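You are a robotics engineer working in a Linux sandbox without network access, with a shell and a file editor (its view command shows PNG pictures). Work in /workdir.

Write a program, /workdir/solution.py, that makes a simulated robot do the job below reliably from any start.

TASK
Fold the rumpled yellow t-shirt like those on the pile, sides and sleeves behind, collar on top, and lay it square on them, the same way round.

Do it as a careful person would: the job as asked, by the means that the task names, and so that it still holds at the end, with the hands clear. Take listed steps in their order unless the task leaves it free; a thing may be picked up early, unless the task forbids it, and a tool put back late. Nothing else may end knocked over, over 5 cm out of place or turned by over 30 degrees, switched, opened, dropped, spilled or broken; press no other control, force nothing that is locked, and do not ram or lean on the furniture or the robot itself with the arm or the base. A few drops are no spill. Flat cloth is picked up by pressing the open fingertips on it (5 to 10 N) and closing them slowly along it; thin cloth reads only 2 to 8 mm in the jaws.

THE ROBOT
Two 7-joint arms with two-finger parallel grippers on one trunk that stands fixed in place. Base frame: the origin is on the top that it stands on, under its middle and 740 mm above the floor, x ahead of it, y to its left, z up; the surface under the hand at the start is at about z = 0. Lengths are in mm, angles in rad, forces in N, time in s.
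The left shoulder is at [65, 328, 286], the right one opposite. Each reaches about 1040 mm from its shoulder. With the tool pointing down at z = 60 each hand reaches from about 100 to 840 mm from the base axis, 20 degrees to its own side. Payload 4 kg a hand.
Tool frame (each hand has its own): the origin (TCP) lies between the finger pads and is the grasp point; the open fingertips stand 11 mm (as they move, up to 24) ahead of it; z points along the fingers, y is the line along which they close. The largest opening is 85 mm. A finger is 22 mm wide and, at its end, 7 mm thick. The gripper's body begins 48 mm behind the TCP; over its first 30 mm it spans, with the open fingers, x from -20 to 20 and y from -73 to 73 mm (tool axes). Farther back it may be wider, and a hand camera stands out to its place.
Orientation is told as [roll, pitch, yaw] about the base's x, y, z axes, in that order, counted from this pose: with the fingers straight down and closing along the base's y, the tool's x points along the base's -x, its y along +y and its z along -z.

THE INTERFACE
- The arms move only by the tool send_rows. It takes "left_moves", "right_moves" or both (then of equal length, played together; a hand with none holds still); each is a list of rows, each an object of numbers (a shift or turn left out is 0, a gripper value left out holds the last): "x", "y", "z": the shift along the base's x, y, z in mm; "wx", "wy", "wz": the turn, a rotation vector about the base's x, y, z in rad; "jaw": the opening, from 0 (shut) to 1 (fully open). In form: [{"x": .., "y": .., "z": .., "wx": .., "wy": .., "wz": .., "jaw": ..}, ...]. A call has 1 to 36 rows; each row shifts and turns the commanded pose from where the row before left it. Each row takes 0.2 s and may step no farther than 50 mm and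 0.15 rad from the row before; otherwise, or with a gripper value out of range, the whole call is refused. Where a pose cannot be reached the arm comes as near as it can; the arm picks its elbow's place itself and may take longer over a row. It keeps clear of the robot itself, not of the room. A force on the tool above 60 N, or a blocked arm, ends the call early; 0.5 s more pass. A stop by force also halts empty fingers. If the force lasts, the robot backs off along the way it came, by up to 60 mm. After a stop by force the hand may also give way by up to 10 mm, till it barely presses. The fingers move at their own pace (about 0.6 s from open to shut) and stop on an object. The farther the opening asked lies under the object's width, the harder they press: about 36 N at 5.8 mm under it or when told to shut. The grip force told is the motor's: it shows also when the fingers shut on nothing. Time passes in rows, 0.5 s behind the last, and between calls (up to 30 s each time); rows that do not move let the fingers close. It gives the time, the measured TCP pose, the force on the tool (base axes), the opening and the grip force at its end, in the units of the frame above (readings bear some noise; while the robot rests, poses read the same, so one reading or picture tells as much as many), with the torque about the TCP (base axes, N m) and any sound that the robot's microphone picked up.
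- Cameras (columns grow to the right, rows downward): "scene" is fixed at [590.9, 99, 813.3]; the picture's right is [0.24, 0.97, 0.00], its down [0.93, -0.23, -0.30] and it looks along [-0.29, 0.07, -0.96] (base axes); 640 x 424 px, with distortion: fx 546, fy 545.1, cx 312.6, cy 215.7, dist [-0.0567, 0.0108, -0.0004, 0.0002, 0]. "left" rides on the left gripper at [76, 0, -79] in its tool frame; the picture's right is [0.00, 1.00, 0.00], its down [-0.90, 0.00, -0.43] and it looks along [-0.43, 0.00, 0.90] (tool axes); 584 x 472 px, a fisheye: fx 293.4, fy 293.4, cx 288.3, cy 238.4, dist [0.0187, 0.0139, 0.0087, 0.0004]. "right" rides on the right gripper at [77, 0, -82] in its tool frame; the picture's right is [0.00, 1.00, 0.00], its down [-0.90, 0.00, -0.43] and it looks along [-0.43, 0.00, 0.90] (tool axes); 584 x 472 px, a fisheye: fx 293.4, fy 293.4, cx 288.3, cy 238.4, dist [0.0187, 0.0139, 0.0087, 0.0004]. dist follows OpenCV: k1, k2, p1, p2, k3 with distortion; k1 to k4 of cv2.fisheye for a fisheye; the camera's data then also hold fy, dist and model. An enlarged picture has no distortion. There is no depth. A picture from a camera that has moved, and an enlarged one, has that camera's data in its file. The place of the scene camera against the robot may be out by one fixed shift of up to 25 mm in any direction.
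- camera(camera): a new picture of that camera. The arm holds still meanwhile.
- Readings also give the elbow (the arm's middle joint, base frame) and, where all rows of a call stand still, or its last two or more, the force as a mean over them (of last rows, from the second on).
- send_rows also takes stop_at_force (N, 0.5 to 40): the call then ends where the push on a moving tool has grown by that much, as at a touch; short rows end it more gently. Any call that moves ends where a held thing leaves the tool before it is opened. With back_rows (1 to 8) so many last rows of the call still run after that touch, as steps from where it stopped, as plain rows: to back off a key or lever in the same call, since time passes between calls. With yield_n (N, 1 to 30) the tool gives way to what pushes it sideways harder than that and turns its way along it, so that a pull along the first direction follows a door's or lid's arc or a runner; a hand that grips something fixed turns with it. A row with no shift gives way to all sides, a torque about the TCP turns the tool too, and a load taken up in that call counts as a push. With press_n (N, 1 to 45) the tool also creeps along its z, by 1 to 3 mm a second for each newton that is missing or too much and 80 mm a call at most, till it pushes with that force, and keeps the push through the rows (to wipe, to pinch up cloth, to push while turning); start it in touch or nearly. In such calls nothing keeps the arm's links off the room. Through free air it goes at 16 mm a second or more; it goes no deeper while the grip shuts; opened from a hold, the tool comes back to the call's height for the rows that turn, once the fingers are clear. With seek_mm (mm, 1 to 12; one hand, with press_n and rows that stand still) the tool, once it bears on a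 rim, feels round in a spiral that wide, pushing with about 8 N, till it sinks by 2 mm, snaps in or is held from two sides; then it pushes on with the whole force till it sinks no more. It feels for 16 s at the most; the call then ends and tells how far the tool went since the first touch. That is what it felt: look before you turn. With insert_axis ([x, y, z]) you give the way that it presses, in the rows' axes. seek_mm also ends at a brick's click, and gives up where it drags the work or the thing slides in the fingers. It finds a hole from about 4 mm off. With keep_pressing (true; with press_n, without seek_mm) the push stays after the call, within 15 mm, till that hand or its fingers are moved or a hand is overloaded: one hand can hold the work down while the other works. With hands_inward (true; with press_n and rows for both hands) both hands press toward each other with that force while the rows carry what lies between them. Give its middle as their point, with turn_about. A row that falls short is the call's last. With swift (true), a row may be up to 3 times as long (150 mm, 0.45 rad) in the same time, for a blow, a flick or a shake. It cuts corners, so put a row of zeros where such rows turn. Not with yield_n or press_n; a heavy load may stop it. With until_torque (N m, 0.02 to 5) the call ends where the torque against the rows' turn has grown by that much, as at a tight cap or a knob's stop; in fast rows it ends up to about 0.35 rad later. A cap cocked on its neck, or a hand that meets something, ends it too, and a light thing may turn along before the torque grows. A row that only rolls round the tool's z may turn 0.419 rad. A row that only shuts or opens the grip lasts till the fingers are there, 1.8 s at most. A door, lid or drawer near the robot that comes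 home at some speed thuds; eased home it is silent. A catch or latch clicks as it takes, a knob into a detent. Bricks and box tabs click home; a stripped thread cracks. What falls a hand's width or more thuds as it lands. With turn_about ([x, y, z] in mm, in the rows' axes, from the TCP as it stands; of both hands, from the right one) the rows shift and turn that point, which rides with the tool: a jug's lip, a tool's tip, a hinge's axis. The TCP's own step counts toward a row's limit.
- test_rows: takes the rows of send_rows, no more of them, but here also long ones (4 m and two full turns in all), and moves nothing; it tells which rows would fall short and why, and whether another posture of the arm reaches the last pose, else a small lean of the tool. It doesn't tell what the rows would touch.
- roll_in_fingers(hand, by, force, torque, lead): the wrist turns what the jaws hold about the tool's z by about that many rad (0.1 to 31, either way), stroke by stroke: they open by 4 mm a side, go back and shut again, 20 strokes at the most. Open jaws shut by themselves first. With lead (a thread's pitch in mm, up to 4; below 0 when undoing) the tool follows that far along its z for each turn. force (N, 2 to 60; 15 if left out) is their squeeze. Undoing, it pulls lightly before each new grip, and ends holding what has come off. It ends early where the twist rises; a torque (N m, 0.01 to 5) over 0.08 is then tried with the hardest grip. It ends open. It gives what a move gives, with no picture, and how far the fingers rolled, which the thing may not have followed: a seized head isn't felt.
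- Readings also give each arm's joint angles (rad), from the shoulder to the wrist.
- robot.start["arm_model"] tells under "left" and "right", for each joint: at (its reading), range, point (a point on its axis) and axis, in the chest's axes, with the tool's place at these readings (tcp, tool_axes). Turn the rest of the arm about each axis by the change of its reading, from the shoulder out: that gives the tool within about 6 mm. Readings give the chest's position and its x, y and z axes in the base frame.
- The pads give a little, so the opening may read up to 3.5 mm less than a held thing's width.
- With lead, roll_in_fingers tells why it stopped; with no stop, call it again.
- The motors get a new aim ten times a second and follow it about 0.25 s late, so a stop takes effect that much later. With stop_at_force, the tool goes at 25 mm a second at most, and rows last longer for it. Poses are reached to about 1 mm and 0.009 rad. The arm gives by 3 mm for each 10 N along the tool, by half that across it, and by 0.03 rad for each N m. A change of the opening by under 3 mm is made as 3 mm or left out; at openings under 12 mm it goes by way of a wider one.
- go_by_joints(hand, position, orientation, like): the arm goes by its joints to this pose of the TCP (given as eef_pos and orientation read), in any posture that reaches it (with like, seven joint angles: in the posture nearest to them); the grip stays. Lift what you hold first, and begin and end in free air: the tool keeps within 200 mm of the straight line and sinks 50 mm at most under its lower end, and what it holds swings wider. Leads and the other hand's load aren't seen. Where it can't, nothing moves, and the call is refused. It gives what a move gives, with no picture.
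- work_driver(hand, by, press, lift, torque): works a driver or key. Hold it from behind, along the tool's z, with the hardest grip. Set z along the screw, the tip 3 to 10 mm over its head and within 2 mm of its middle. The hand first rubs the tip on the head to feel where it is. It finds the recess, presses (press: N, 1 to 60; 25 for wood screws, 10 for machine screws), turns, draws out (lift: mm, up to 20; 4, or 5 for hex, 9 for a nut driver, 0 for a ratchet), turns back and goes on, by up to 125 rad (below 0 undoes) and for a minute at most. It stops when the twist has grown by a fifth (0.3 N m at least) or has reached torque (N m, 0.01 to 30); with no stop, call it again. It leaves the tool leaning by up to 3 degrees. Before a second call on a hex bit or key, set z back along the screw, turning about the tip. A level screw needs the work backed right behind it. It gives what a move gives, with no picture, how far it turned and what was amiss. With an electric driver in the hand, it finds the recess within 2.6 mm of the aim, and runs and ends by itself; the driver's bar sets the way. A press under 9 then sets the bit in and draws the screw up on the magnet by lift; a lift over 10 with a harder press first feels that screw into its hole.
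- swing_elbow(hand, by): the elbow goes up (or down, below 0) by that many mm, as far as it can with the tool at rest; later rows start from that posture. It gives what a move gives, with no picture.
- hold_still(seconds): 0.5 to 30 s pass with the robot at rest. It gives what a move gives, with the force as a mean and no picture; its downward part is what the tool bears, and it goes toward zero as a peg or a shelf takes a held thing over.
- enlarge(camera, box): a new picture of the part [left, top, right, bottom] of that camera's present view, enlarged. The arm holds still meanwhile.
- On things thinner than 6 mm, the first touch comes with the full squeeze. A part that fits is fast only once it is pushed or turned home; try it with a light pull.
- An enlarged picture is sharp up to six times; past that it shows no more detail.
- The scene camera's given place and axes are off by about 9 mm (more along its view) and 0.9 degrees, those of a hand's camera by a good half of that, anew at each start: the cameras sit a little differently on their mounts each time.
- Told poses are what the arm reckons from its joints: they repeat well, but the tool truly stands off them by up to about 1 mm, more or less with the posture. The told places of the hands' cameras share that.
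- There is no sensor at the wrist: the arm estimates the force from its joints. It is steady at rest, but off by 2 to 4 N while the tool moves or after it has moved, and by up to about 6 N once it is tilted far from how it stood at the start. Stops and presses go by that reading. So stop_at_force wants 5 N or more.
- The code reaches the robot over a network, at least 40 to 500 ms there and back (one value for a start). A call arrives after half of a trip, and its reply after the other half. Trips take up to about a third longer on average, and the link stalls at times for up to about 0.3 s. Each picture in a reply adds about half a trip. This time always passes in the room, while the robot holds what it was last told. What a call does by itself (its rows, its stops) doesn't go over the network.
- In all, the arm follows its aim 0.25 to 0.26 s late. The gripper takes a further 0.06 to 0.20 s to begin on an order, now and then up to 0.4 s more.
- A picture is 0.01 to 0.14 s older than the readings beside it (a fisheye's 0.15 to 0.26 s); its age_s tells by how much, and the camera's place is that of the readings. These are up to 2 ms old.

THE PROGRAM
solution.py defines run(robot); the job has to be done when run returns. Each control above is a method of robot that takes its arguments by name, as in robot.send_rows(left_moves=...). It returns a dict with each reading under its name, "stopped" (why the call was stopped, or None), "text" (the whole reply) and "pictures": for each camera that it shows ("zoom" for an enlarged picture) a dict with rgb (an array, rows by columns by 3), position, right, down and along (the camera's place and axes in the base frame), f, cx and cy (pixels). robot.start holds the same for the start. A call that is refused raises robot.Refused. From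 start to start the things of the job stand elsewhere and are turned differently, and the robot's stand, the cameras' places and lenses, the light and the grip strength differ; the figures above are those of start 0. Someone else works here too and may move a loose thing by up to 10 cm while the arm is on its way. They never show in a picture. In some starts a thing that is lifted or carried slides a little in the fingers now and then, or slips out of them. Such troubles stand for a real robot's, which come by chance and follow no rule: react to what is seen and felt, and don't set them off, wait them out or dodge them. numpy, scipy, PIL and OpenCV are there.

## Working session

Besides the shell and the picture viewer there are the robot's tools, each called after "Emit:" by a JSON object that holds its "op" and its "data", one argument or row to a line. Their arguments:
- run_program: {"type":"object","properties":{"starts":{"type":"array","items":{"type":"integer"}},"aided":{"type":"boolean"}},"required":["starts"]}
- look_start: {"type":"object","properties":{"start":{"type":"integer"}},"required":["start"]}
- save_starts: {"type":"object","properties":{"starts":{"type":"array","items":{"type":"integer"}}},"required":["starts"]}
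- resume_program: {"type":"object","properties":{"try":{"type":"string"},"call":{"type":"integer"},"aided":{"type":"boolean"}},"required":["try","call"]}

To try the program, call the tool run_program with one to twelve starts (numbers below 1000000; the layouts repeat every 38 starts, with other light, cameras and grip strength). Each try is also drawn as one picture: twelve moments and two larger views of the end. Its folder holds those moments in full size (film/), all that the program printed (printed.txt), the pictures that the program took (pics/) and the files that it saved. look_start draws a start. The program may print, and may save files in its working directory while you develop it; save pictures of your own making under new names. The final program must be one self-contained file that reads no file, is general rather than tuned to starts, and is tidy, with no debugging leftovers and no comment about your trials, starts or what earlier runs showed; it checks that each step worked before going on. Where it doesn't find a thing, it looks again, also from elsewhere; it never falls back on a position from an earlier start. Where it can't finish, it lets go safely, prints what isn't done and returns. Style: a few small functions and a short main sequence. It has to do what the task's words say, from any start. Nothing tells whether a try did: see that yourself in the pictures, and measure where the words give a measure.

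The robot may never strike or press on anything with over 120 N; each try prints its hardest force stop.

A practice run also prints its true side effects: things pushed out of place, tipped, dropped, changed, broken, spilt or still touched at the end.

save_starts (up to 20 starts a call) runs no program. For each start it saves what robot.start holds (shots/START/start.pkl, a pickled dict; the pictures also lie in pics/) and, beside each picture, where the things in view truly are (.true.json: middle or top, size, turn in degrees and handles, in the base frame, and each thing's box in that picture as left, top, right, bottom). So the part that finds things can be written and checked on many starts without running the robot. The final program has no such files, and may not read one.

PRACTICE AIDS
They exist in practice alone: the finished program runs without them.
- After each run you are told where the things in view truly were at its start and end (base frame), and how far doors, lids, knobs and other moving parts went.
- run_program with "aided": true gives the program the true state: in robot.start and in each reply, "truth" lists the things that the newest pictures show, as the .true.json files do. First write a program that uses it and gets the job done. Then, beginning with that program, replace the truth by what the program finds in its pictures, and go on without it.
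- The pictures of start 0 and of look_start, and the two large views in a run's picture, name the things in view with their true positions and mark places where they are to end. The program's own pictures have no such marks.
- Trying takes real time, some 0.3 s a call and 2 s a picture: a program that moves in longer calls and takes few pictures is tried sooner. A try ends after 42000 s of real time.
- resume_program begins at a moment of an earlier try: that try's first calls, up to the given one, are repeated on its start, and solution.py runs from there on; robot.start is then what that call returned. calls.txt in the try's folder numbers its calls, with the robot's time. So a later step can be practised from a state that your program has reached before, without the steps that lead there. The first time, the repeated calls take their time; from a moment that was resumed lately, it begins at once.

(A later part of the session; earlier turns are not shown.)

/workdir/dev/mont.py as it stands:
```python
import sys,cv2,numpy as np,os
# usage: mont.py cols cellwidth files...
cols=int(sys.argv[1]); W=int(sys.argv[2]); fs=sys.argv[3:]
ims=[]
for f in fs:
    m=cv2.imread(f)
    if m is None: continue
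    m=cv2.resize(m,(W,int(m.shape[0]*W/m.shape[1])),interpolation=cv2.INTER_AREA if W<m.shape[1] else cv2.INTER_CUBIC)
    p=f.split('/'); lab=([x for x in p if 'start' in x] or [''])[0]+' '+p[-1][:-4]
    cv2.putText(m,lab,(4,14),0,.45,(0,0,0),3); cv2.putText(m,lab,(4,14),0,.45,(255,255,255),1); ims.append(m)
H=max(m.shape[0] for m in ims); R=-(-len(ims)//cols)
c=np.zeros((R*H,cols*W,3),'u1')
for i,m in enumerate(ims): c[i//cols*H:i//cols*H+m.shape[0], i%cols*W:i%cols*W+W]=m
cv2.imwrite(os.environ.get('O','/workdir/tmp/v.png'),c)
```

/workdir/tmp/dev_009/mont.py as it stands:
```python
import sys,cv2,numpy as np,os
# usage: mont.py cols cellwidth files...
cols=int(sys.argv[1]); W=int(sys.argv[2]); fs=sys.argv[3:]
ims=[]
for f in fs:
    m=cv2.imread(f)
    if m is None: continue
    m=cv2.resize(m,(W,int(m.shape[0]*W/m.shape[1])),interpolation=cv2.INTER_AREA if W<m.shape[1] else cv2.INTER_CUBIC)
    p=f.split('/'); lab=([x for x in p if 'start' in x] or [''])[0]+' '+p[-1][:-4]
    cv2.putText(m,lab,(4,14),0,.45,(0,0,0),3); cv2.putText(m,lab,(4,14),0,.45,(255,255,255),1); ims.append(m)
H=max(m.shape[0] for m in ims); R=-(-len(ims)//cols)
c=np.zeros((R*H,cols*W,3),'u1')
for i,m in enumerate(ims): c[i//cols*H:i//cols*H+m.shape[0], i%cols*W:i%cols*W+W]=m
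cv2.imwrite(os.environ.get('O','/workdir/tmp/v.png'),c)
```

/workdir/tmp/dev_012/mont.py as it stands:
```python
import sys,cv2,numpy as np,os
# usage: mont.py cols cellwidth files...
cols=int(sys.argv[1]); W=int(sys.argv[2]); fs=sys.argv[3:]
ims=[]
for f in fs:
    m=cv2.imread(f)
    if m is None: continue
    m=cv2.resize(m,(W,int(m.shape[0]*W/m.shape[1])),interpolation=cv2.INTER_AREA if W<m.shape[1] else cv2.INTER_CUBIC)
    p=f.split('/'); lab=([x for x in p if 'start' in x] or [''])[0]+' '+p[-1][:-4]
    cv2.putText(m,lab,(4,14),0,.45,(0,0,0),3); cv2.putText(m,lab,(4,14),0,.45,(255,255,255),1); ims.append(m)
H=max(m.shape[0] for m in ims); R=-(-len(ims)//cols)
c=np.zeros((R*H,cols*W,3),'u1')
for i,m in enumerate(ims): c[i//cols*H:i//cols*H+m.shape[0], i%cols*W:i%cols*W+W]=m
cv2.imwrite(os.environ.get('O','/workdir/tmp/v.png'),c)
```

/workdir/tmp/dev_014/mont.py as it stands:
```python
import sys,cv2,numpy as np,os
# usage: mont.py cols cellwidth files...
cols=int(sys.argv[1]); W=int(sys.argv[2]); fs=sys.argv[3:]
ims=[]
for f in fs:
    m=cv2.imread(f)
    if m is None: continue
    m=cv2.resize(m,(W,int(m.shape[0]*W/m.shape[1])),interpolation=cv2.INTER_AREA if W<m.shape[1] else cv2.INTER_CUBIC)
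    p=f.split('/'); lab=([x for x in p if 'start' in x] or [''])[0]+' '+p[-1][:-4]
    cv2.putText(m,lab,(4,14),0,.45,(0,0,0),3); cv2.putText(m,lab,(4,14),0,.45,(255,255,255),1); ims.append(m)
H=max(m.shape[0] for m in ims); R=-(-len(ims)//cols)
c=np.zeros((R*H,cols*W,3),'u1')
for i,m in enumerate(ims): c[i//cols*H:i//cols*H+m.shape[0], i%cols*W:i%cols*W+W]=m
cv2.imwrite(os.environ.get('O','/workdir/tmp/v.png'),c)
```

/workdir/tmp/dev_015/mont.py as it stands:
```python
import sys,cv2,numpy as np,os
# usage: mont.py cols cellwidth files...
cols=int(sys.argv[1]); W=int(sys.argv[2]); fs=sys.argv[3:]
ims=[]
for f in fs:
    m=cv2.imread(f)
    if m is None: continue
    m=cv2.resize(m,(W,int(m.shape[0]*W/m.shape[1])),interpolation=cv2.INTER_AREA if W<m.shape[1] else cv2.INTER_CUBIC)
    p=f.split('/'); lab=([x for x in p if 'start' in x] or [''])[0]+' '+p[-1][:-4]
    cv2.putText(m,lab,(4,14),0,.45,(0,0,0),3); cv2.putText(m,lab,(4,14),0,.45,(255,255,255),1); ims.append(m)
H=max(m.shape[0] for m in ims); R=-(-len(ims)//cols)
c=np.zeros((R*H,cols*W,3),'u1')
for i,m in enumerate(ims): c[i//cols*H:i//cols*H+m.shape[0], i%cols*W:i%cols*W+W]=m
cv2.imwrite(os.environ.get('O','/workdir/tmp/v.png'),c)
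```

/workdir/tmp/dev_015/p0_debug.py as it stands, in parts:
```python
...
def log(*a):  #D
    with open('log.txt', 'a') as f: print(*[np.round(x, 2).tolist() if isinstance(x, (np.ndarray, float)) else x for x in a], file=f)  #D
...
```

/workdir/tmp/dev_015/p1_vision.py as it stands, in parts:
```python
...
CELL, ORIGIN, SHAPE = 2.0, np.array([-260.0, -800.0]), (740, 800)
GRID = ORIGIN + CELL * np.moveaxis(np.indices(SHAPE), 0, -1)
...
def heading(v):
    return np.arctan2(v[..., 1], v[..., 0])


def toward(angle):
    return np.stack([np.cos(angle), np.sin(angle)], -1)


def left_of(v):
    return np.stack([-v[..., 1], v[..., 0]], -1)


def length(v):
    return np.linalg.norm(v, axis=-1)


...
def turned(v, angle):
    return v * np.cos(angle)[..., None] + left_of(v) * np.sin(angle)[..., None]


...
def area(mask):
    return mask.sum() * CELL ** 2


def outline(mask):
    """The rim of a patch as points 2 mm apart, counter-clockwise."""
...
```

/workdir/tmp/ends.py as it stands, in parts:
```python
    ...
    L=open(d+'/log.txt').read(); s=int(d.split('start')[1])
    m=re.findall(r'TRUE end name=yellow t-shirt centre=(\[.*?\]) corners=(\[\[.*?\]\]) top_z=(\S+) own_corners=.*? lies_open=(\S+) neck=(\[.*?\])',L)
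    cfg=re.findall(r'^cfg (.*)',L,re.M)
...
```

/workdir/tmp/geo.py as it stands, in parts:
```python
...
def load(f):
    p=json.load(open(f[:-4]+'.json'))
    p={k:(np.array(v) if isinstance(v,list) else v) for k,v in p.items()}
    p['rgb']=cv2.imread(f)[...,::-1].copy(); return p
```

View /workdir/tmp/v.png

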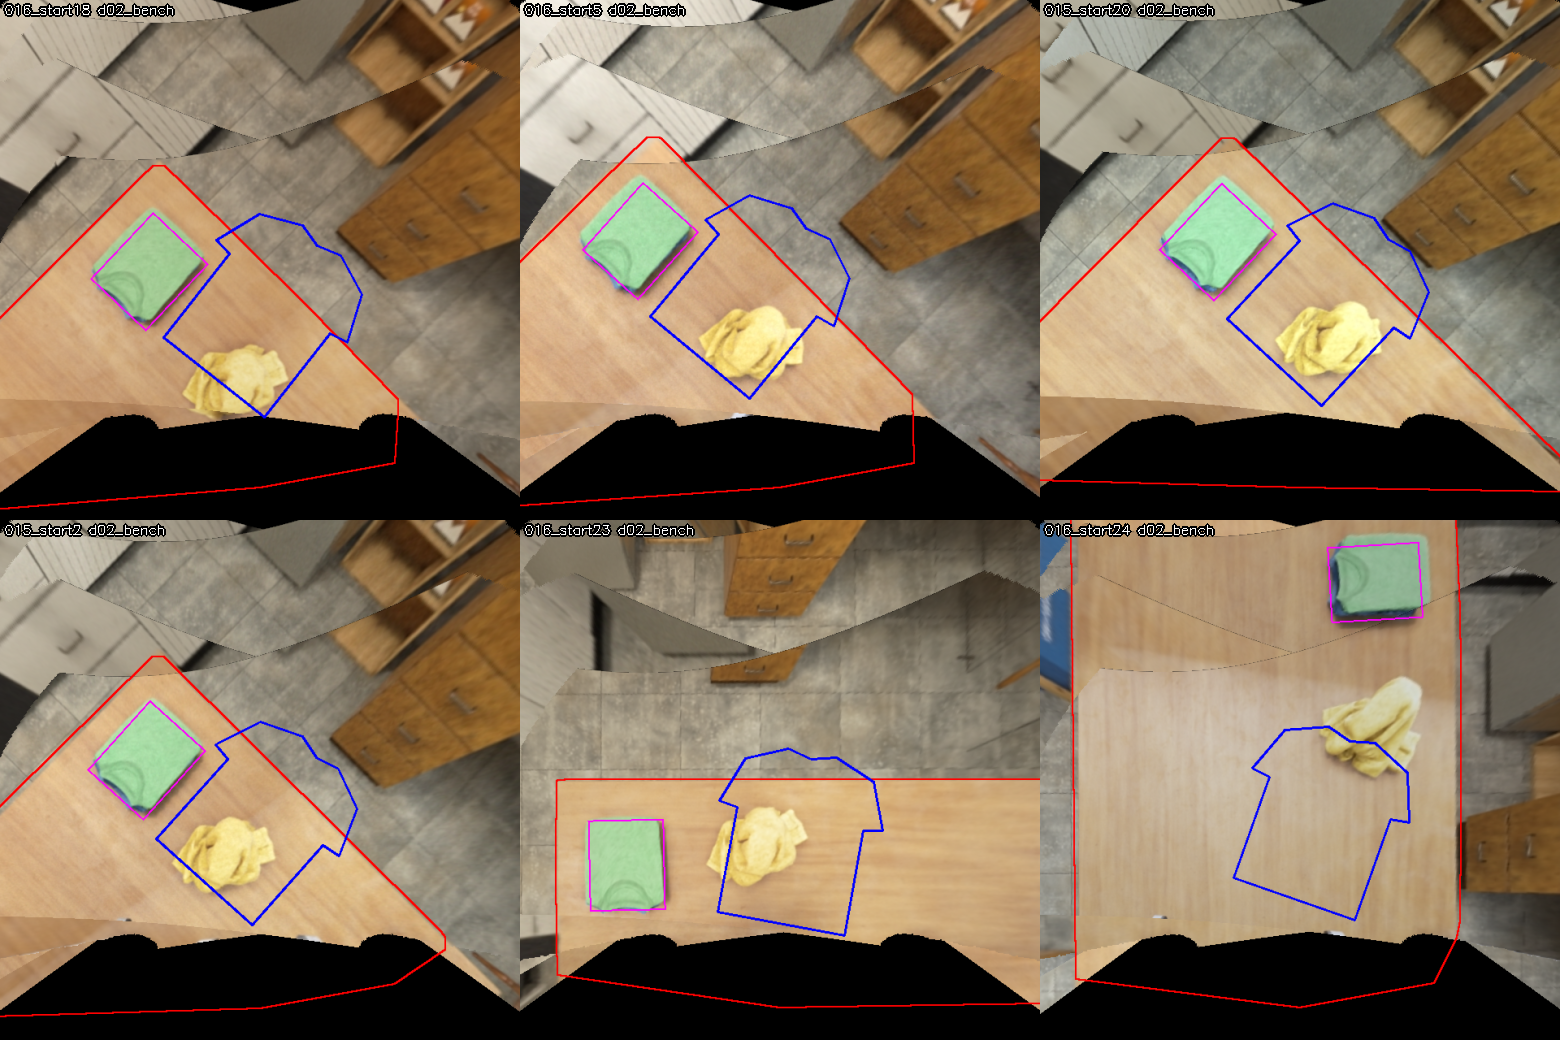

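```bash
cd /workdir; for r in 016_start23 015_start11 016_start18; do grep -E "^(flat|half|track fold|packet)|TRUE (lay_out|fold_)" runs/$r/log.txt | sed 's/name=yellow t-shirt//' | cut -c1-420; echo; done
```

```text
   TRUE fold_and_stack  centre=[334.0, 66.0, 32.0] corners=[[351.0, -60.0, 8.0], [419.0, -2.0, 2.0], [291.0, 180.0, 4.0], [250.0, 141.0, 4.0]] top_z=111.0 own_corners=[[256.0, 82.0, 1.0], [329.0, 71.0, 1.0], [357.0, -42.0, 1.0], [301.0, 155.0, 1.0]] lies_open=0.21 neck=[410.0, 23.0, 5.0]
   TRUE lay_out  centre=[354.0, -37.0, 2.0] corners=[[415.0, -293.0, 9.0], [509.0, 168.0, -6.0], [163.0, 140.0, 12.0], [114.0, -150.0, 2.0]] top_z=25.0 own_corners=[[114.0, -150.0, 2.0], [168.0, 143.0, 2.0], [506.0, 157.0, -3.0], [419.0, -282.0, 8.0]] lies_open=0.93 neck=[521.0, -72.0, -30.0]
flat [129.48, 0.75, -9.76] [-155.27, 156.29] [0.81, 401.55] 404.99
track fold 1.01 left: [137.18, -127.33, 5.0, 2.97, -0.0, 0.0, 0.0] -> [149.66, -54.74, 10.0, 2.97, -0.07, -0.39, 0.0] right: [418.17, -257.0, 5.0, 3.09, -0.0, 0.0, 0.0] -> [455.79, -38.19, 20.0, 3.09, -0.07, -0.39, 0.0]
   TRUE fold_side  centre=[360.0, -9.0, 4.0] corners=[[514.0, -155.0, 7.0], [509.0, 169.0, -7.0], [165.0, 142.0, 3.0], [120.0, -71.0, 11.0]] top_z=25.0 own_corners=[[134.0, -24.0, 19.0], [165.0, 142.0, 3.0], [505.0, 158.0, -4.0], [460.0, -21.0, 17.0]] lies_open=0.7 neck=[519.0, -71.0, -32.0]
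track fold 0.28 left: [190.84, 113.36, 5.0, 2.99, -0.01, 0.01, 0.0] -> [180.23, 44.22, 10.0, 2.99, 0.06, 0.4, 0.0] right: [482.91, 135.09, 5.0, 3.04, 0.0, 0.0, 0.0] -> [454.15, -52.36, 20.0, 3.04, 0.06, 0.4, 0.0]
   TRUE fold_side  centre=[355.0, -35.0, 6.0] corners=[[514.0, -155.0, 7.0], [542.0, 24.0, -17.0], [147.0, 78.0, 2.0], [119.0, -78.0, 11.0]] top_z=37.0 own_corners=[[132.0, -29.0, 18.0], [148.0, 36.0, 22.0], [464.0, -67.0, 25.0], [461.0, -20.0, 14.0]] lies_open=0.5 neck=[519.0, -71.0, -32.0]
half [125.14, 1.17, -9.05] [[40.6, -70.09], [41.4, 70.09]] [[340.29, -70.09], [340.29, 70.09]] 40.0
track fold 2.28 right: [154.22, -74.43, 5.0, 1.81, -0.0, 0.0, 0.0] -> [410.68, -115.25, 26.0, 1.81, -0.4, 0.06, 0.0] left: [177.05, 63.88, 5.0, 4.55, -0.0, 0.0, 0.0] -> [432.71, 23.18, 26.0, 4.55, -0.4, 0.06, 0.0]
   TRUE fold_half  centre=[384.0, -40.0, 12.0] corners=[[479.0, -148.0, 8.0], [510.0, 31.0, 17.0], [298.0, 68.0, 15.0], [270.0, -116.0, 6.0]] top_z=38.0 own_corners=[[447.0, -80.0, 15.0], [459.0, -22.0, 19.0], [427.0, -66.0, 16.0], [422.0, -14.0, 9.0]] lies_open=0.31 neck=[506.0, -64.0, 1.0]
packet [0.0, -97.28] [244.55, 98.97] [[5.0, 232.0], [0.0, 227.0], [1.0, 234.0]]

   TRUE fold_and_stack  centre=[329.0, 83.0, 32.0] corners=[[365.0, -39.0, 9.0], [423.0, 29.0, 2.0], [268.0, 189.0, 3.0], [234.0, 144.0, 4.0]] top_z=111.0 own_corners=[[250.0, 86.0, 1.0], [323.0, 87.0, 1.0], [368.0, -20.0, 1.0], [282.0, 165.0, 1.0]] lies_open=0.2 neck=[410.0, 52.0, 5.0]
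   TRUE lay_out  centre=[352.0, -50.0, 2.0] corners=[[118.0, -148.0, 15.0], [408.0, -299.0, 3.0], [521.0, 148.0, 0.0], [173.0, 143.0, 12.0]] top_z=18.0 own_corners=[[129.0, -140.0, 4.0], [176.0, 142.0, 3.0], [515.0, 146.0, -11.0], [404.0, -294.0, 8.0]] lies_open=0.91 neck=[520.0, -82.0, -29.0]
flat [132.72, -1.29, -12.32] [-157.2, 156.92] [-0.0, 387.87] 408.53
track fold 0.57 left: [159.12, -135.08, 5.0, 2.93, -0.0, 0.0, 0.0] -> [175.12, -61.82, 10.0, 2.93, -0.09, -0.39, 0.0] right: [403.08, -268.88, 5.0, 3.11, -0.0, 0.0, 0.0] -> [450.19, -53.07, 20.0, 3.11, -0.09, -0.39, 0.0]
   TRUE fold_side  centre=[359.0, -19.0, 4.0] corners=[[511.0, -169.0, 8.0], [521.0, 148.0, -2.0], [170.0, 142.0, 12.0], [119.0, -55.0, 2.0]] top_z=31.0 own_corners=[[141.0, -17.0, 10.0], [174.0, 140.0, 3.0], [515.0, 146.0, -13.0], [448.0, -42.0, 23.0]] lies_open=0.67 neck=[518.0, -82.0, -29.0]
track fold 0.15 left: [200.26, 109.62, 5.0, 2.94, 0.0, 0.0, 0.0] -> [185.17, 36.37, 10.0, 2.94, 0.08, 0.39, 0.0] right: [492.1, 104.62, 5.0, 3.27, 0.0, 0.0, 0.0] -> [457.59, -62.85, 20.0, 3.27, 0.08, 0.39, 0.0]
   TRUE fold_side  centre=[354.0, -50.0, 8.0] corners=[[510.0, -173.0, 7.0], [524.0, 4.0, -6.0], [145.0, 73.0, 9.0], [119.0, -59.0, 2.0]] top_z=37.0 own_corners=[[140.0, -23.0, 9.0], [148.0, 22.0, 18.0], [491.0, -89.0, 36.0], [447.0, -63.0, 7.0]] lies_open=0.46 neck=[520.0, -82.0, -29.0]
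half [129.96, 9.08, -15.09] [[44.64, -69.31], [37.98, 69.31]] [[342.69, -69.31], [342.69, 69.31]] 50.0
track fold 2.4 right: [155.02, -69.46, 5.0, 1.71, -0.0, 0.0, 0.0] -> [394.52, -134.04, 26.0, 1.71, -0.39, 0.1, 0.0] left: [184.68, 66.12, 5.0, 4.45, -0.0, 0.0, 0.0] -> [430.61, -0.19, 26.0, 4.45, -0.39, 0.1, 0.0]
   TRUE fold_half  centre=[396.0, -57.0, 12.0] corners=[[495.0, -170.0, 12.0], [531.0, -2.0, -8.0], [325.0, 58.0, 12.0], [265.0, -111.0, 17.0]] top_z=40.0 own_corners=[[423.0, -106.0, 17.0], [453.0, -55.0, 27.0], [478.0, -86.0, 35.0], [439.0, -56.0, 7.0]] lies_open=0.3 neck=[521.0, -80.0, -18.0]
packet [-3.33, -89.29] [246.93, 98.93] [[-3.0, 242.0], [0.0, 230.0], [7.0, 224.0]]

   TRUE fold_and_stack  centre=[205.0, 72.0, 32.0] corners=[[207.0, -55.0, 8.0], [282.0, -5.0, 2.0], [175.0, 190.0, 3.0], [129.0, 156.0, 4.0]] top_z=111.0 own_corners=[[129.0, 96.0, 1.0], [200.0, 78.0, 1.0], [215.0, -38.0, 1.0], [181.0, 164.0, 1.0]] lies_open=0.21 neck=[275.0, 20.0, 5.0]
   TRUE lay_out  centre=[377.0, -4.0, -16.0] corners=[[285.0, -209.0, -71.0], [593.0, 38.0, -15.0], [304.0, 232.0, 10.0], [121.0, -3.0, 11.0]] top_z=17.0 own_corners=[[121.0, -3.0, 11.0], [306.0, 225.0, 2.0], [573.0, 73.0, -30.0], [294.0, -204.0, -84.0]] lies_open=0.71 neck=[465.0, -41.0, -120.0]
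flat [201.34, 126.66, -37.08] [-157.12, 157.8] [0.72, 323.25] 369.1
track fold 0.02 left: [149.55, 7.43, 5.0, 2.49, -0.0, 0.0, 0.0] -> [196.17, 69.13, 10.0, 2.49, -0.24, -0.32, 0.0] right: [342.17, -154.89, 5.0, 5.13, -0.0, 0.0, 0.0] -> [398.17, -80.78, 20.0, 5.13, -0.24, -0.32, 0.0]
   TRUE fold_side  centre=[391.0, 7.0, -10.0] corners=[[155.0, 48.0, 4.0], [365.0, -165.0, -10.0], [593.0, 38.0, -22.0], [308.0, 233.0, 10.0]] top_z=41.0 own_corners=[[192.0, 90.0, 10.0], [309.0, 226.0, 2.0], [572.0, 74.0, -32.0], [408.0, -158.0, -21.0]] lies_open=0.58 neck=[461.0, -51.0, -122.0]
track fold 0.0 left: [311.83, 195.08, 5.0, 2.5, 0.0, 0.0, 0.0] -> [269.98, 139.24, 10.0, 2.5, 0.24, 0.32, 0.0] right: [547.22, 57.69, 5.0, 2.55, 0.0, 0.0, 0.0] -> [474.97, -38.7, 20.0, 2.55, 0.24, 0.32, 0.0]
   TRUE fold_side  centre=[376.0, -11.0, -10.0] corners=[[155.0, 47.0, 4.0], [365.0, -165.0, -11.0], [529.0, 0.0, -93.0], [255.0, 183.0, 7.0]] top_z=41.0 own_corners=[[192.0, 88.0, 10.0], [253.0, 147.0, 21.0], [496.0, -51.0, -36.0], [409.0, -158.0, -23.0]] lies_open=0.43 neck=[455.0, -47.0, -123.0]
half [198.6, 119.81, -36.49] [[37.03, -69.68], [41.56, 69.68]] [[345.91, -69.68], [345.91, 69.68]] 120.0
track fold 4.17 right: [186.94, 41.76, 5.0, 1.73, -0.0, 0.0, 0.0] -> [338.81, -70.54, 26.0, 1.73, -0.32, 0.24, 0.0] left: [273.45, 151.13, 5.0, 4.08, -0.0, 0.0, 0.0] -> [421.67, 41.52, 26.0, 4.08, -0.32, 0.24, 0.0]
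   TRUE fold_half  centre=[345.0, 3.0, 12.0] corners=[[216.0, -10.0, 24.0], [361.0, -134.0, 1.0], [502.0, 1.0, 9.0], [322.0, 145.0, 11.0]] top_z=42.0 own_corners=[[389.0, -52.0, 11.0], [431.0, 9.0, 15.0], [409.0, -8.0, 26.0], [329.0, -109.0, 27.0]] lies_open=0.33 neck=[452.0, -67.0, -7.0]
packet [-0.0, -142.65] [254.07, 91.43] [[8.0, 220.0], [-0.0, 227.0], [2.0, 246.0]]
track fold 0.0 left: [304.12, -94.6, 5.0, 2.5, -0.0, 0.0, 0.0] -> [327.73, -62.67, 20.0, 2.5, -0.24, -0.32, 0.0]
   TRUE fold_side  centre=[352.0, 12.0, 14.0] corners=[[229.0, -15.0, 20.0], [371.0, -126.0, 3.0], [504.0, 6.0, 9.0], [322.0, 147.0, 9.0]] top_z=53.0 own_corners=[[394.0, -50.0, 6.0], [432.0, 12.0, 15.0], [415.0, -3.0, 23.0], [370.0, -65.0, 15.0]] lies_open=0.31 neck=[454.0, -64.0, -6.0]
```

```bash
cd /workdir; cat > tmp/hems.py <<'E'
import glob,re,cv2,numpy as np,pickle
exec(open('/workdir/dev/p1_vision.py').read())
out=[]
for d in sorted(glob.glob('/workdir/runs/01[0-9]_start*')):
    try: L=[l for l in open(d+'/log.txt') if 'TRUE open_out' in l]
    except: continue
    fs=sorted(glob.glob(d+'/d*_open_out.png'))
    if len(fs)!=len(L): continue
    for f,l in zip(fs,L):
        oc=np.array(eval(re.search(r'own_corners=(\[\[.*?\]\])',l).group(1)))
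        im=cv2.imread(f)[::-1,::-1]; m=ndimage.binary_fill_holes((im==[255,0,0]).all(-1))
        M=np.zeros(SHAPE,bool); M[100:420,100:420]=m
        if area(M)<20000: continue
        out.append((f,np.packbits(M),oc))
pickle.dump(out,open('/workdir/tmp/hems.pkl','wb')); print(len(out))
E
python3 tmp/hems.py
```

```text
96
```

```bash
cd /workdir; cat > tmp/hems2.py <<'E'
import pickle
exec(open('/workdir/dev/p1_vision.py').read())
rows=[]
for f,M,oc in pickle.load(open('/workdir/tmp/hems.pkl','rb')):
    M=np.unpackbits(M).reshape(SHAPE)>0; o=outline(M); P=GRID[M]; r=[]
    for depth in (140,100):
        best=0; pl=None
        for up in toward(np.radians(np.arange(0,360,1.5))):
            al,ac=o@up,o@left_of(up); end=ac[al<al.min()+depth]
            fill=np.sum(P@up<al.min()+depth)*4/(depth*np.ptp(end))
            if np.ptp(end)>266 and fill>best: best,pl=fill,(up*al.min()+left_of(up)*(end.min()+end.max())/2,heading(up),np.ptp(end))
        if pl is None: r+=[0,0,0]; continue
        rim=turned(o-pl[0],-pl[1]); tips=rim[[np.argmax(np.where(rim[:,0]<100,s*rim[:,1]-rim[:,0],-np.inf)) for s in (-1,1)]]
        r+=[best,pl[2],length(tips[1]-tips[0])]
    rows.append((length(oc[0]-oc[1]),oc[:2,2].max(),*r,f[14:]))
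for r in sorted(rows):
    print('true %3.0f z%2.0f | %.3f w%3.0f t%3.0f | %.3f w%3.0f t%3.0f %s'%r)
E
python3 tmp/hems2.py | sed 's/_open_out.png//; s/_start/ /'
```

```text
true  45 z 3 | 0.765 w390 t353 | 0.779 w333 t310 016 21/d12
true 110 z28 | 0.896 w405 t400 | 0.909 w405 t400 016 4/d13
true 153 z 8 | 0.789 w443 t432 | 0.830 w443 t432 016 4/d15
true 171 z 5 | 0.804 w351 t344 | 0.812 w314 t229 016 21/d11
true 200 z 2 | 0.806 w424 t398 | 0.849 w424 t398 012 0/d04
true 203 z 7 | 0.840 w272 t216 | 0.841 w374 t342 016 21/d10
true 220 z 2 | 0.891 w278 t232 | 0.880 w271 t232 016 21/d09
true 226 z 4 | 0.862 w289 t222 | 0.885 w266 t222 016 21/d06
true 235 z 9 | 0.791 w382 t320 | 0.793 w334 t320 016 4/d16
true 235 z 8 | 0.755 w343 t330 | 0.809 w356 t330 016 4/d19
true 237 z 9 | 0.813 w329 t241 | 0.945 w270 t241 014 0/d04
true 239 z 4 | 0.950 w269 t234 | 0.935 w268 t234 014 0/d05
true 242 z 9 | 0.889 w298 t226 | 0.870 w292 t225 016 21/d07
true 245 z 9 | 0.889 w272 t252 | 0.862 w272 t252 016 21/d08
true 246 z10 | 0.764 w504 t498 | 0.834 w504 t498 016 4/d17
true 252 z15 | 0.920 w288 t272 | 0.966 w279 t272 015 0/d04
true 255 z11 | 0.760 w365 t320 | 0.780 w343 t320 016 4/d18
true 267 z 2 | 0.938 w308 t287 | 0.919 w307 t287 016 21/d04
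true 272 z 2 | 0.915 w313 t287 | 0.893 w309 t287 012 17/d04
true 284 z 3 | 0.935 w320 t300 | 0.942 w320 t299 014 193/d07
true 285 z 2 | 0.938 w313 t296 | 0.922 w312 t296 014 20/d04
true 285 z 6 | 0.948 w315 t295 | 0.936 w313 t295 016 14/d04
true 285 z 2 | 0.848 w346 t294 | 0.946 w309 t294 014 193/d04
true 285 z 2 | 0.912 w323 t297 | 0.897 w317 t297 012 8/d04
true 287 z 2 | 0.952 w308 t298 | 0.935 w308 t298 016 22/d04
true 288 z10 | 0.958 w316 t291 | 0.944 w316 t291 016 4/d04
true 288 z 3 | 0.947 w318 t297 | 0.943 w313 t297 014 13/d04
true 291 z 2 | 0.962 w314 t294 | 0.950 w314 t294 015 3/d04
true 292 z 4 | 0.945 w312 t302 | 0.934 w308 t302 015 11/d04
true 292 z 4 | 0.966 w316 t296 | 0.958 w314 t296 015 28/d07
true 292 z 2 | 0.955 w309 t295 | 0.939 w308 t295 015 2/d04
true 293 z 6 | 0.960 w316 t303 | 0.948 w316 t303 016 5/d04
true 294 z13 | 0.972 w319 t301 | 0.962 w319 t301 011 1/d04
true 294 z 2 | 0.912 w325 t292 | 0.895 w319 t292 016 21/d05
true 294 z 3 | 0.950 w307 t303 | 0.934 w307 t303 012 11/d04
true 294 z 2 | 0.944 w318 t301 | 0.947 w316 t301 015 13/d04
true 295 z10 | 0.955 w313 t300 | 0.941 w313 t300 016 37/d04
true 295 z 2 | 0.958 w317 t301 | 0.945 w316 t301 015 0/d05
true 295 z11 | 0.889 w339 t298 | 0.926 w318 t298 015 28/d06
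true 295 z 3 | 0.975 w311 t299 | 0.967 w310 t299 012 13/d04
true 296 z 2 | 0.907 w326 t295 | 0.890 w320 t295 012 1/d04
true 297 z 4 | 0.944 w314 t298 | 0.930 w314 t298 015 1/d04
true 297 z 7 | 0.948 w310 t295 | 0.928 w309 t295 016 24/d04
true 297 z 6 | 0.971 w318 t305 | 0.961 w318 t305 012 28/d04
true 298 z 8 | 0.981 w316 t306 | 0.973 w316 t306 012 3/d04
true 299 z 2 | 0.960 w313 t300 | 0.954 w312 t299 014 20/d06
true 299 z 7 | 0.967 w322 t310 | 0.958 w320 t310 015 9/d04
true 299 z 5 | 0.956 w313 t305 | 0.943 w312 t305 014 1/d04
true 300 z 2 | 0.961 w312 t304 | 0.955 w314 t304 015 28/d04
true 301 z 8 | 0.964 w321 t312 | 0.953 w320 t312 014 41/d04
true 302 z 7 | 0.966 w320 t311 | 0.956 w320 t311 015 8/d04
true 302 z 2 | 0.920 w315 t304 | 0.912 w314 t304 014 155/d04
true 302 z 9 | 0.901 w329 t300 | 0.948 w318 t300 014 20/d05
true 303 z 2 | 0.945 w321 t303 | 0.945 w317 t303 014 79/d04
true 303 z 3 | 0.948 w318 t309 | 0.934 w318 t309 014 155/d05
true 304 z 7 | 0.931 w309 t291 | 0.915 w310 t291 014 0/d07
true 304 z 8 | 0.960 w320 t307 | 0.951 w318 t307 010 32/d04
true 304 z 2 | 0.959 w316 t305 | 0.949 w316 t305 015 20/d04
true 305 z 9 | 0.960 w321 t301 | 0.977 w312 t301 016 18/d04
true 305 z10 | 0.980 w312 t305 | 0.973 w312 t305 012 2/d04
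true 306 z13 | 0.961 w316 t306 | 0.949 w316 t306 011 11/d04
true 306 z 6 | 0.964 w326 t310 | 0.954 w325 t310 011 9/d04
true 306 z 2 | 0.971 w325 t310 | 0.966 w324 t310 012 9/d04
true 306 z 8 | 0.969 w317 t301 | 0.959 w317 t301 014 117/d04
true 306 z 2 | 0.973 w321 t300 | 0.968 w319 t300 014 155/d07
true 307 z 2 | 0.969 w312 t302 | 0.958 w312 t302 016 10/d04
true 308 z 7 | 0.980 w322 t310 | 0.973 w322 t310 014 3/d04
true 308 z 2 | 0.957 w315 t307 | 0.942 w315 t307 015 7/d04
true 308 z13 | 0.964 w320 t305 | 0.957 w318 t305 010 1/d04
true 308 z 6 | 0.968 w316 t293 | 0.966 w312 t293 012 0/d05
true 309 z13 | 0.966 w315 t304 | 0.956 w314 t304 011 13/d04
true 310 z13 | 0.975 w316 t309 | 0.969 w315 t309 011 2/d04
true 310 z 3 | 0.966 w320 t306 | 0.957 w320 t306 016 23/d04
true 310 z10 | 0.941 w325 t315 | 0.961 w321 t315 014 18/d04
true 311 z12 | 0.984 w316 t303 | 0.979 w315 t303 010 0/d04
true 312 z12 | 0.977 w321 t310 | 0.967 w321 t310 011 8/d04
true 312 z13 | 0.978 w318 t306 | 0.973 w318 t306 010 37/d04
true 312 z 4 | 0.966 w320 t308 | 0.960 w320 t308 012 7/d04
true 312 z 7 | 0.951 w320 t314 | 0.945 w320 t314 015 17/d04
true 313 z13 | 0.975 w319 t305 | 0.966 w319 t305 010 3/d04
true 313 z14 | 0.972 w313 t306 | 0.964 w312 t306 010 17/d04
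true 313 z12 | 0.941 w317 t306 | 0.932 w317 t306 010 11/d04
true 313 z 7 | 0.960 w317 t311 | 0.946 w316 t311 016 12/d04
true 313 z 5 | 0.967 w317 t308 | 0.962 w317 t308 012 37/d04
true 314 z10 | 0.978 w316 t304 | 0.971 w315 t304 011 24/d04
true 314 z13 | 0.977 w316 t307 | 0.972 w315 t307 010 2/d04
true 314 z 5 | 0.968 w321 t308 | 0.956 w321 t308 014 5/d04
true 316 z12 | 0.966 w315 t307 | 0.954 w315 t307 010 7/d04
true 316 z11 | 0.885 w320 t311 | 0.927 w320 t311 011 18/d05
true 316 z 9 | 0.966 w313 t303 | 0.959 w313 t303 011 0/d04
true 316 z 9 | 0.979 w324 t318 | 0.974 w324 t318 010 8/d04
true 318 z 9 | 0.976 w321 t315 | 0.969 w321 t315 014 193/d05
true 318 z11 | 0.973 w317 t309 | 0.963 w317 t309 010 13/d04
true 318 z12 | 0.972 w317 t308 | 0.965 w316 t308 011 7/d04
true 319 z10 | 0.980 w316 t311 | 0.976 w316 t311 011 17/d04
true 324 z 8 | 0.967 w323 t319 | 0.961 w324 t319 011 28/d04
```

```bash
cd /workdir; cp tmp/hems.pkl tmp/opens.pkl; sed 's/open_out/lay_out/g; s/01\[0-9\]/01[4-9]/' tmp/hems.py > tmp/hems_l.py; python3 tmp/hems_l.py; python3 tmp/hems2.py | sed 's/_lay_out.png//; s/_start/ /' | cut -c1-8,32-
```

```text
37
true 248| 0.926 w291 t256 014 0/d06
true 275| 0.950 w312 t285 016 24/d05
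true 277| 0.956 w319 t289 014 193/d08
true 280| 0.957 w316 t275 015 28/d08
true 282| 0.927 w316 t284 014 0/d08
true 283| 0.962 w312 t282 015 2/d05
true 285| 0.947 w314 t288 015 13/d05
true 286| 0.946 w317 t296 015 11/d05
true 287| 0.939 w318 t298 014 13/d05
true 287| 0.956 w318 t282 016 14/d05
true 288| 0.957 w316 t289 016 37/d05
true 290| 0.968 w314 t290 015 0/d06
true 290| 0.949 w317 t289 014 155/d08
true 291| 0.938 w316 t296 014 20/d07
true 291| 0.935 w320 t287 016 22/d05
true 292| 0.936 w317 t296 014 1/d05
true 292| 0.945 w320 t286 015 3/d05
true 294| 0.944 w320 t294 016 18/d05
true 295| 0.955 w318 t289 016 4/d05
true 295| 0.951 w319 t296 016 10/d05
true 295| 0.962 w320 t295 014 79/d05
true 297| 0.904 w321 t292 014 155/d06
true 298| 0.963 w322 t299 014 41/d05
true 298| 0.962 w318 t299 016 23/d05
true 299| 0.935 w321 t295 015 1/d05
true 299| 0.949 w320 t291 015 28/d05
true 299| 0.975 w322 t291 014 193/d06
true 300| 0.963 w318 t298 014 3/d05
true 301| 0.953 w326 t303 015 8/d05
true 302| 0.944 w322 t300 015 20/d05
true 306| 0.964 w313 t297 015 7/d05
true 307| 0.962 w319 t300 016 12/d05
true 307| 0.959 w319 t302 015 17/d05
true 308| 0.957 w320 t303 014 117/d05
true 309| 0.975 w323 t308 015 9/d05
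true 310| 0.965 w318 t305 014 5/d05
true 311| 0.960 w324 t293 016 5/d05
```

```bash
cd /workdir; for r in runs/015_* runs/016_*; do echo -n "$(basename $r) "; grep -E "^edges" $r/log.txt | sed -n 2p | sed 's/\.0//g; s/\]\] .*//; s/, /,/g'; done; echo; for r in 016_start10 016_start12 016_start22 015_start3 016_start14; do grep "track stack" runs/$r/log.txt | cut -c1-260; done; head -12 tmp/stage.py;  python3 dev/mont.py 3 520 $(for s in 10 12 22 14 4 23; do ls runs/016_start$s/z_side*.png | tail -1; done)
```

```text
015_start0 edges [[-88,76],[-89,84],[-91,90],[-90,92],[-87,93],[-87,93],[-84,87
015_start1 edges [[-66,82],[-71,84],[-79,90],[-86,90],[-88,87],[-89,87],[-92,86
015_start11 edges [[-56,89],[-62,91],[-73,90],[-82,82],[-84,80],[-88,76],[-91,89
015_start13 edges [[-60,81],[-68,87],[-78,93],[-82,92],[-87,87],[-93,84],[-98,80
015_start17 edges [[-74,83],[-80,87],[-84,89],[-92,90],[-95,86],[-96,85],[-96,78
015_start2 edges [[-45,89],[-76,91],[-83,94],[-89,94],[-91,92],[-95,92],[-73,-46
015_start20 edges [[-83,73],[-83,79],[-88,85],[-88,89],[-84,91],[-86,89],[11,53
015_start28 edges [[-65,80],[-79,84],[-91,89],[-96,91],[-96,89],[-93,90],[-94,88
015_start3 edges [[-73,77],[-78,82],[-83,88],[-87,93],[-86,93],[-86,89],[-84,84
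015_start7 edges [[-71,80],[-78,86],[-82,90],[-90,92],[-91,89],[-93,87],[-95,86
015_start8 edges [[-73,84],[-79,88],[-84,92],[-89,93],[-90,90],[-93,90],[-94,91
015_start9 edges [[-65,85],[-73,87],[-81,91],[-89,93],[-90,90],[-95,88],[-93,88
016_start10 edges [[-73,87],[-80,87],[-88,91],[-92,94],[-92,92],[-96,92],[-98,93
016_start12 edges [[-74,80],[-79,86],[-87,87],[-91,86],[-89,84],[-93,83],[-94,79
016_start13 016_start14 edges [[-80,81],[-93,89],[-95,94],[-93,95],[-93,92],[-95,91],[-92,88
016_start18 edges [[-91,80],[-92,84],[-93,87],[-95,88],[-91,88],[-85,36],[0,0
016_start21 016_start22 edges [[-72,80],[-76,84],[-84,93],[-90,97],[-90,96],[-92,94],[-94,94
016_start23 edges [[-77,86],[-77,88],[-84,93],[-91,95],[-94,91],[-98,89],[-104,85
016_start24 edges [[-54,83],[-67,85],[-78,94],[-86,96],[-88,91],[-90,90],[-89,89
016_start37 edges [[-86,88],[-83,90],[-88,93],[-89,94],[-89,89],[-98,87],[-111,77
016_start4 edges [[-66,78],[-71,83],[-78,87],[-85,90],[-88,89],[-89,88],[-91,83
016_start5 edges [[-77,66],[-77,72],[-81,81],[-84,85],[-85,86],[-96,85],[7,34

track stack 9.73 right: [392.96, -116.67, 5.0, 1.7, 0.0, 0.0, 0.0] -> [847.73, 160.54, 60.0, 1.24, 0.4, 0.93, 0.0] left: [432.15, 24.87, 5.0, 4.44, 0.0, 0.0, 0.0] -> [945.31, 270.31, 60.0, 3.99, 0.62, 0.33, 0.0]
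track stack 9.01 right: [353.92, -116.39, 5.0, 1.63, 0.0, 0.0, 0.0] -> [847.09, 89.73, 60.0, 1.22, 0.34, 0.82, 0.0] left: [400.11, 13.5, 5.0, 4.37, 0.0, 0.0, 0.0] -> [941.57, 190.12, 60.0, 3.96, 0.65, 0.24, 0.0]
track stack 6.07 right: [368.18, -105.8, 5.0, 1.66, 0.0, 0.0, 0.0] -> [773.38, 157.3, 64.0, 1.23, 0.14, 0.8, 0.0] left: [412.98, 34.47, 5.0, 4.4, 0.0, 0.0, 0.0] -> [873.26, 265.5, 64.0, 3.97, 0.38, 0.34, 0.0]
track stack 5.88 right: [392.47, -99.81, 5.0, 1.73, 0.0, 0.0, 0.0] -> [771.26, 90.64, 60.0, 1.2, 0.09, 0.72, 0.0] left: [425.95, 36.35, 5.0, 4.47, 0.0, 0.0, 0.0] -> [868.96, 191.21, 60.0, 3.94, 0.43, 0.27, 0.0]
track stack 4.62 right: [402.19, -53.09, 5.0, 2.29, -0.0, 0.0, 0.0] -> [704.09, 155.3, 60.0, 1.23, -0.06, 0.69, 0.0] left: [356.03, 87.03, 5.0, 5.03, -0.0, 0.0, 0.0] -> [804.15, 263.71, 60.0, 3.97, 0.18, 0.35, 0.0]
import sys,re,numpy as np,cv2
sys.path.insert(0,'/workdir/tmp')
from pair import *
# stage.py run ... : flat, strip, packet, pile views drawn in the frames that the program used
def view(p,place,z,x0,x1,mask=None,lines=(),name=''):
    X,Y=np.meshgrid(np.arange(x1,x0,-1.5),np.arange(255,-255,-1.5) if x1-x0>400 and not lines[1:] else np.arange(150,-150,-1.5),indexing='ij')
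    P=turned(np.dstack([X,Y]),place[2])+place[:2]
    im=cv2.remap(p['rgb'],*project(p,np.dstack([P,0*X+z])),cv2.INTER_CUBIC)[...,::-1].copy()
    for y in lines: im[::4,int((Y[0,0]-y)/1.5)]=(255,0,0)
    if x0<-100:
        for x in (-114,114): im[int((x1-x)/1.5),::4]=(255,0,0)
    cv2.putText(im,name,(3,12),0,.45,(0,0,0)); return np.pad(im,((0,320-im.shape[0]),(0,2),(0,0)))
```

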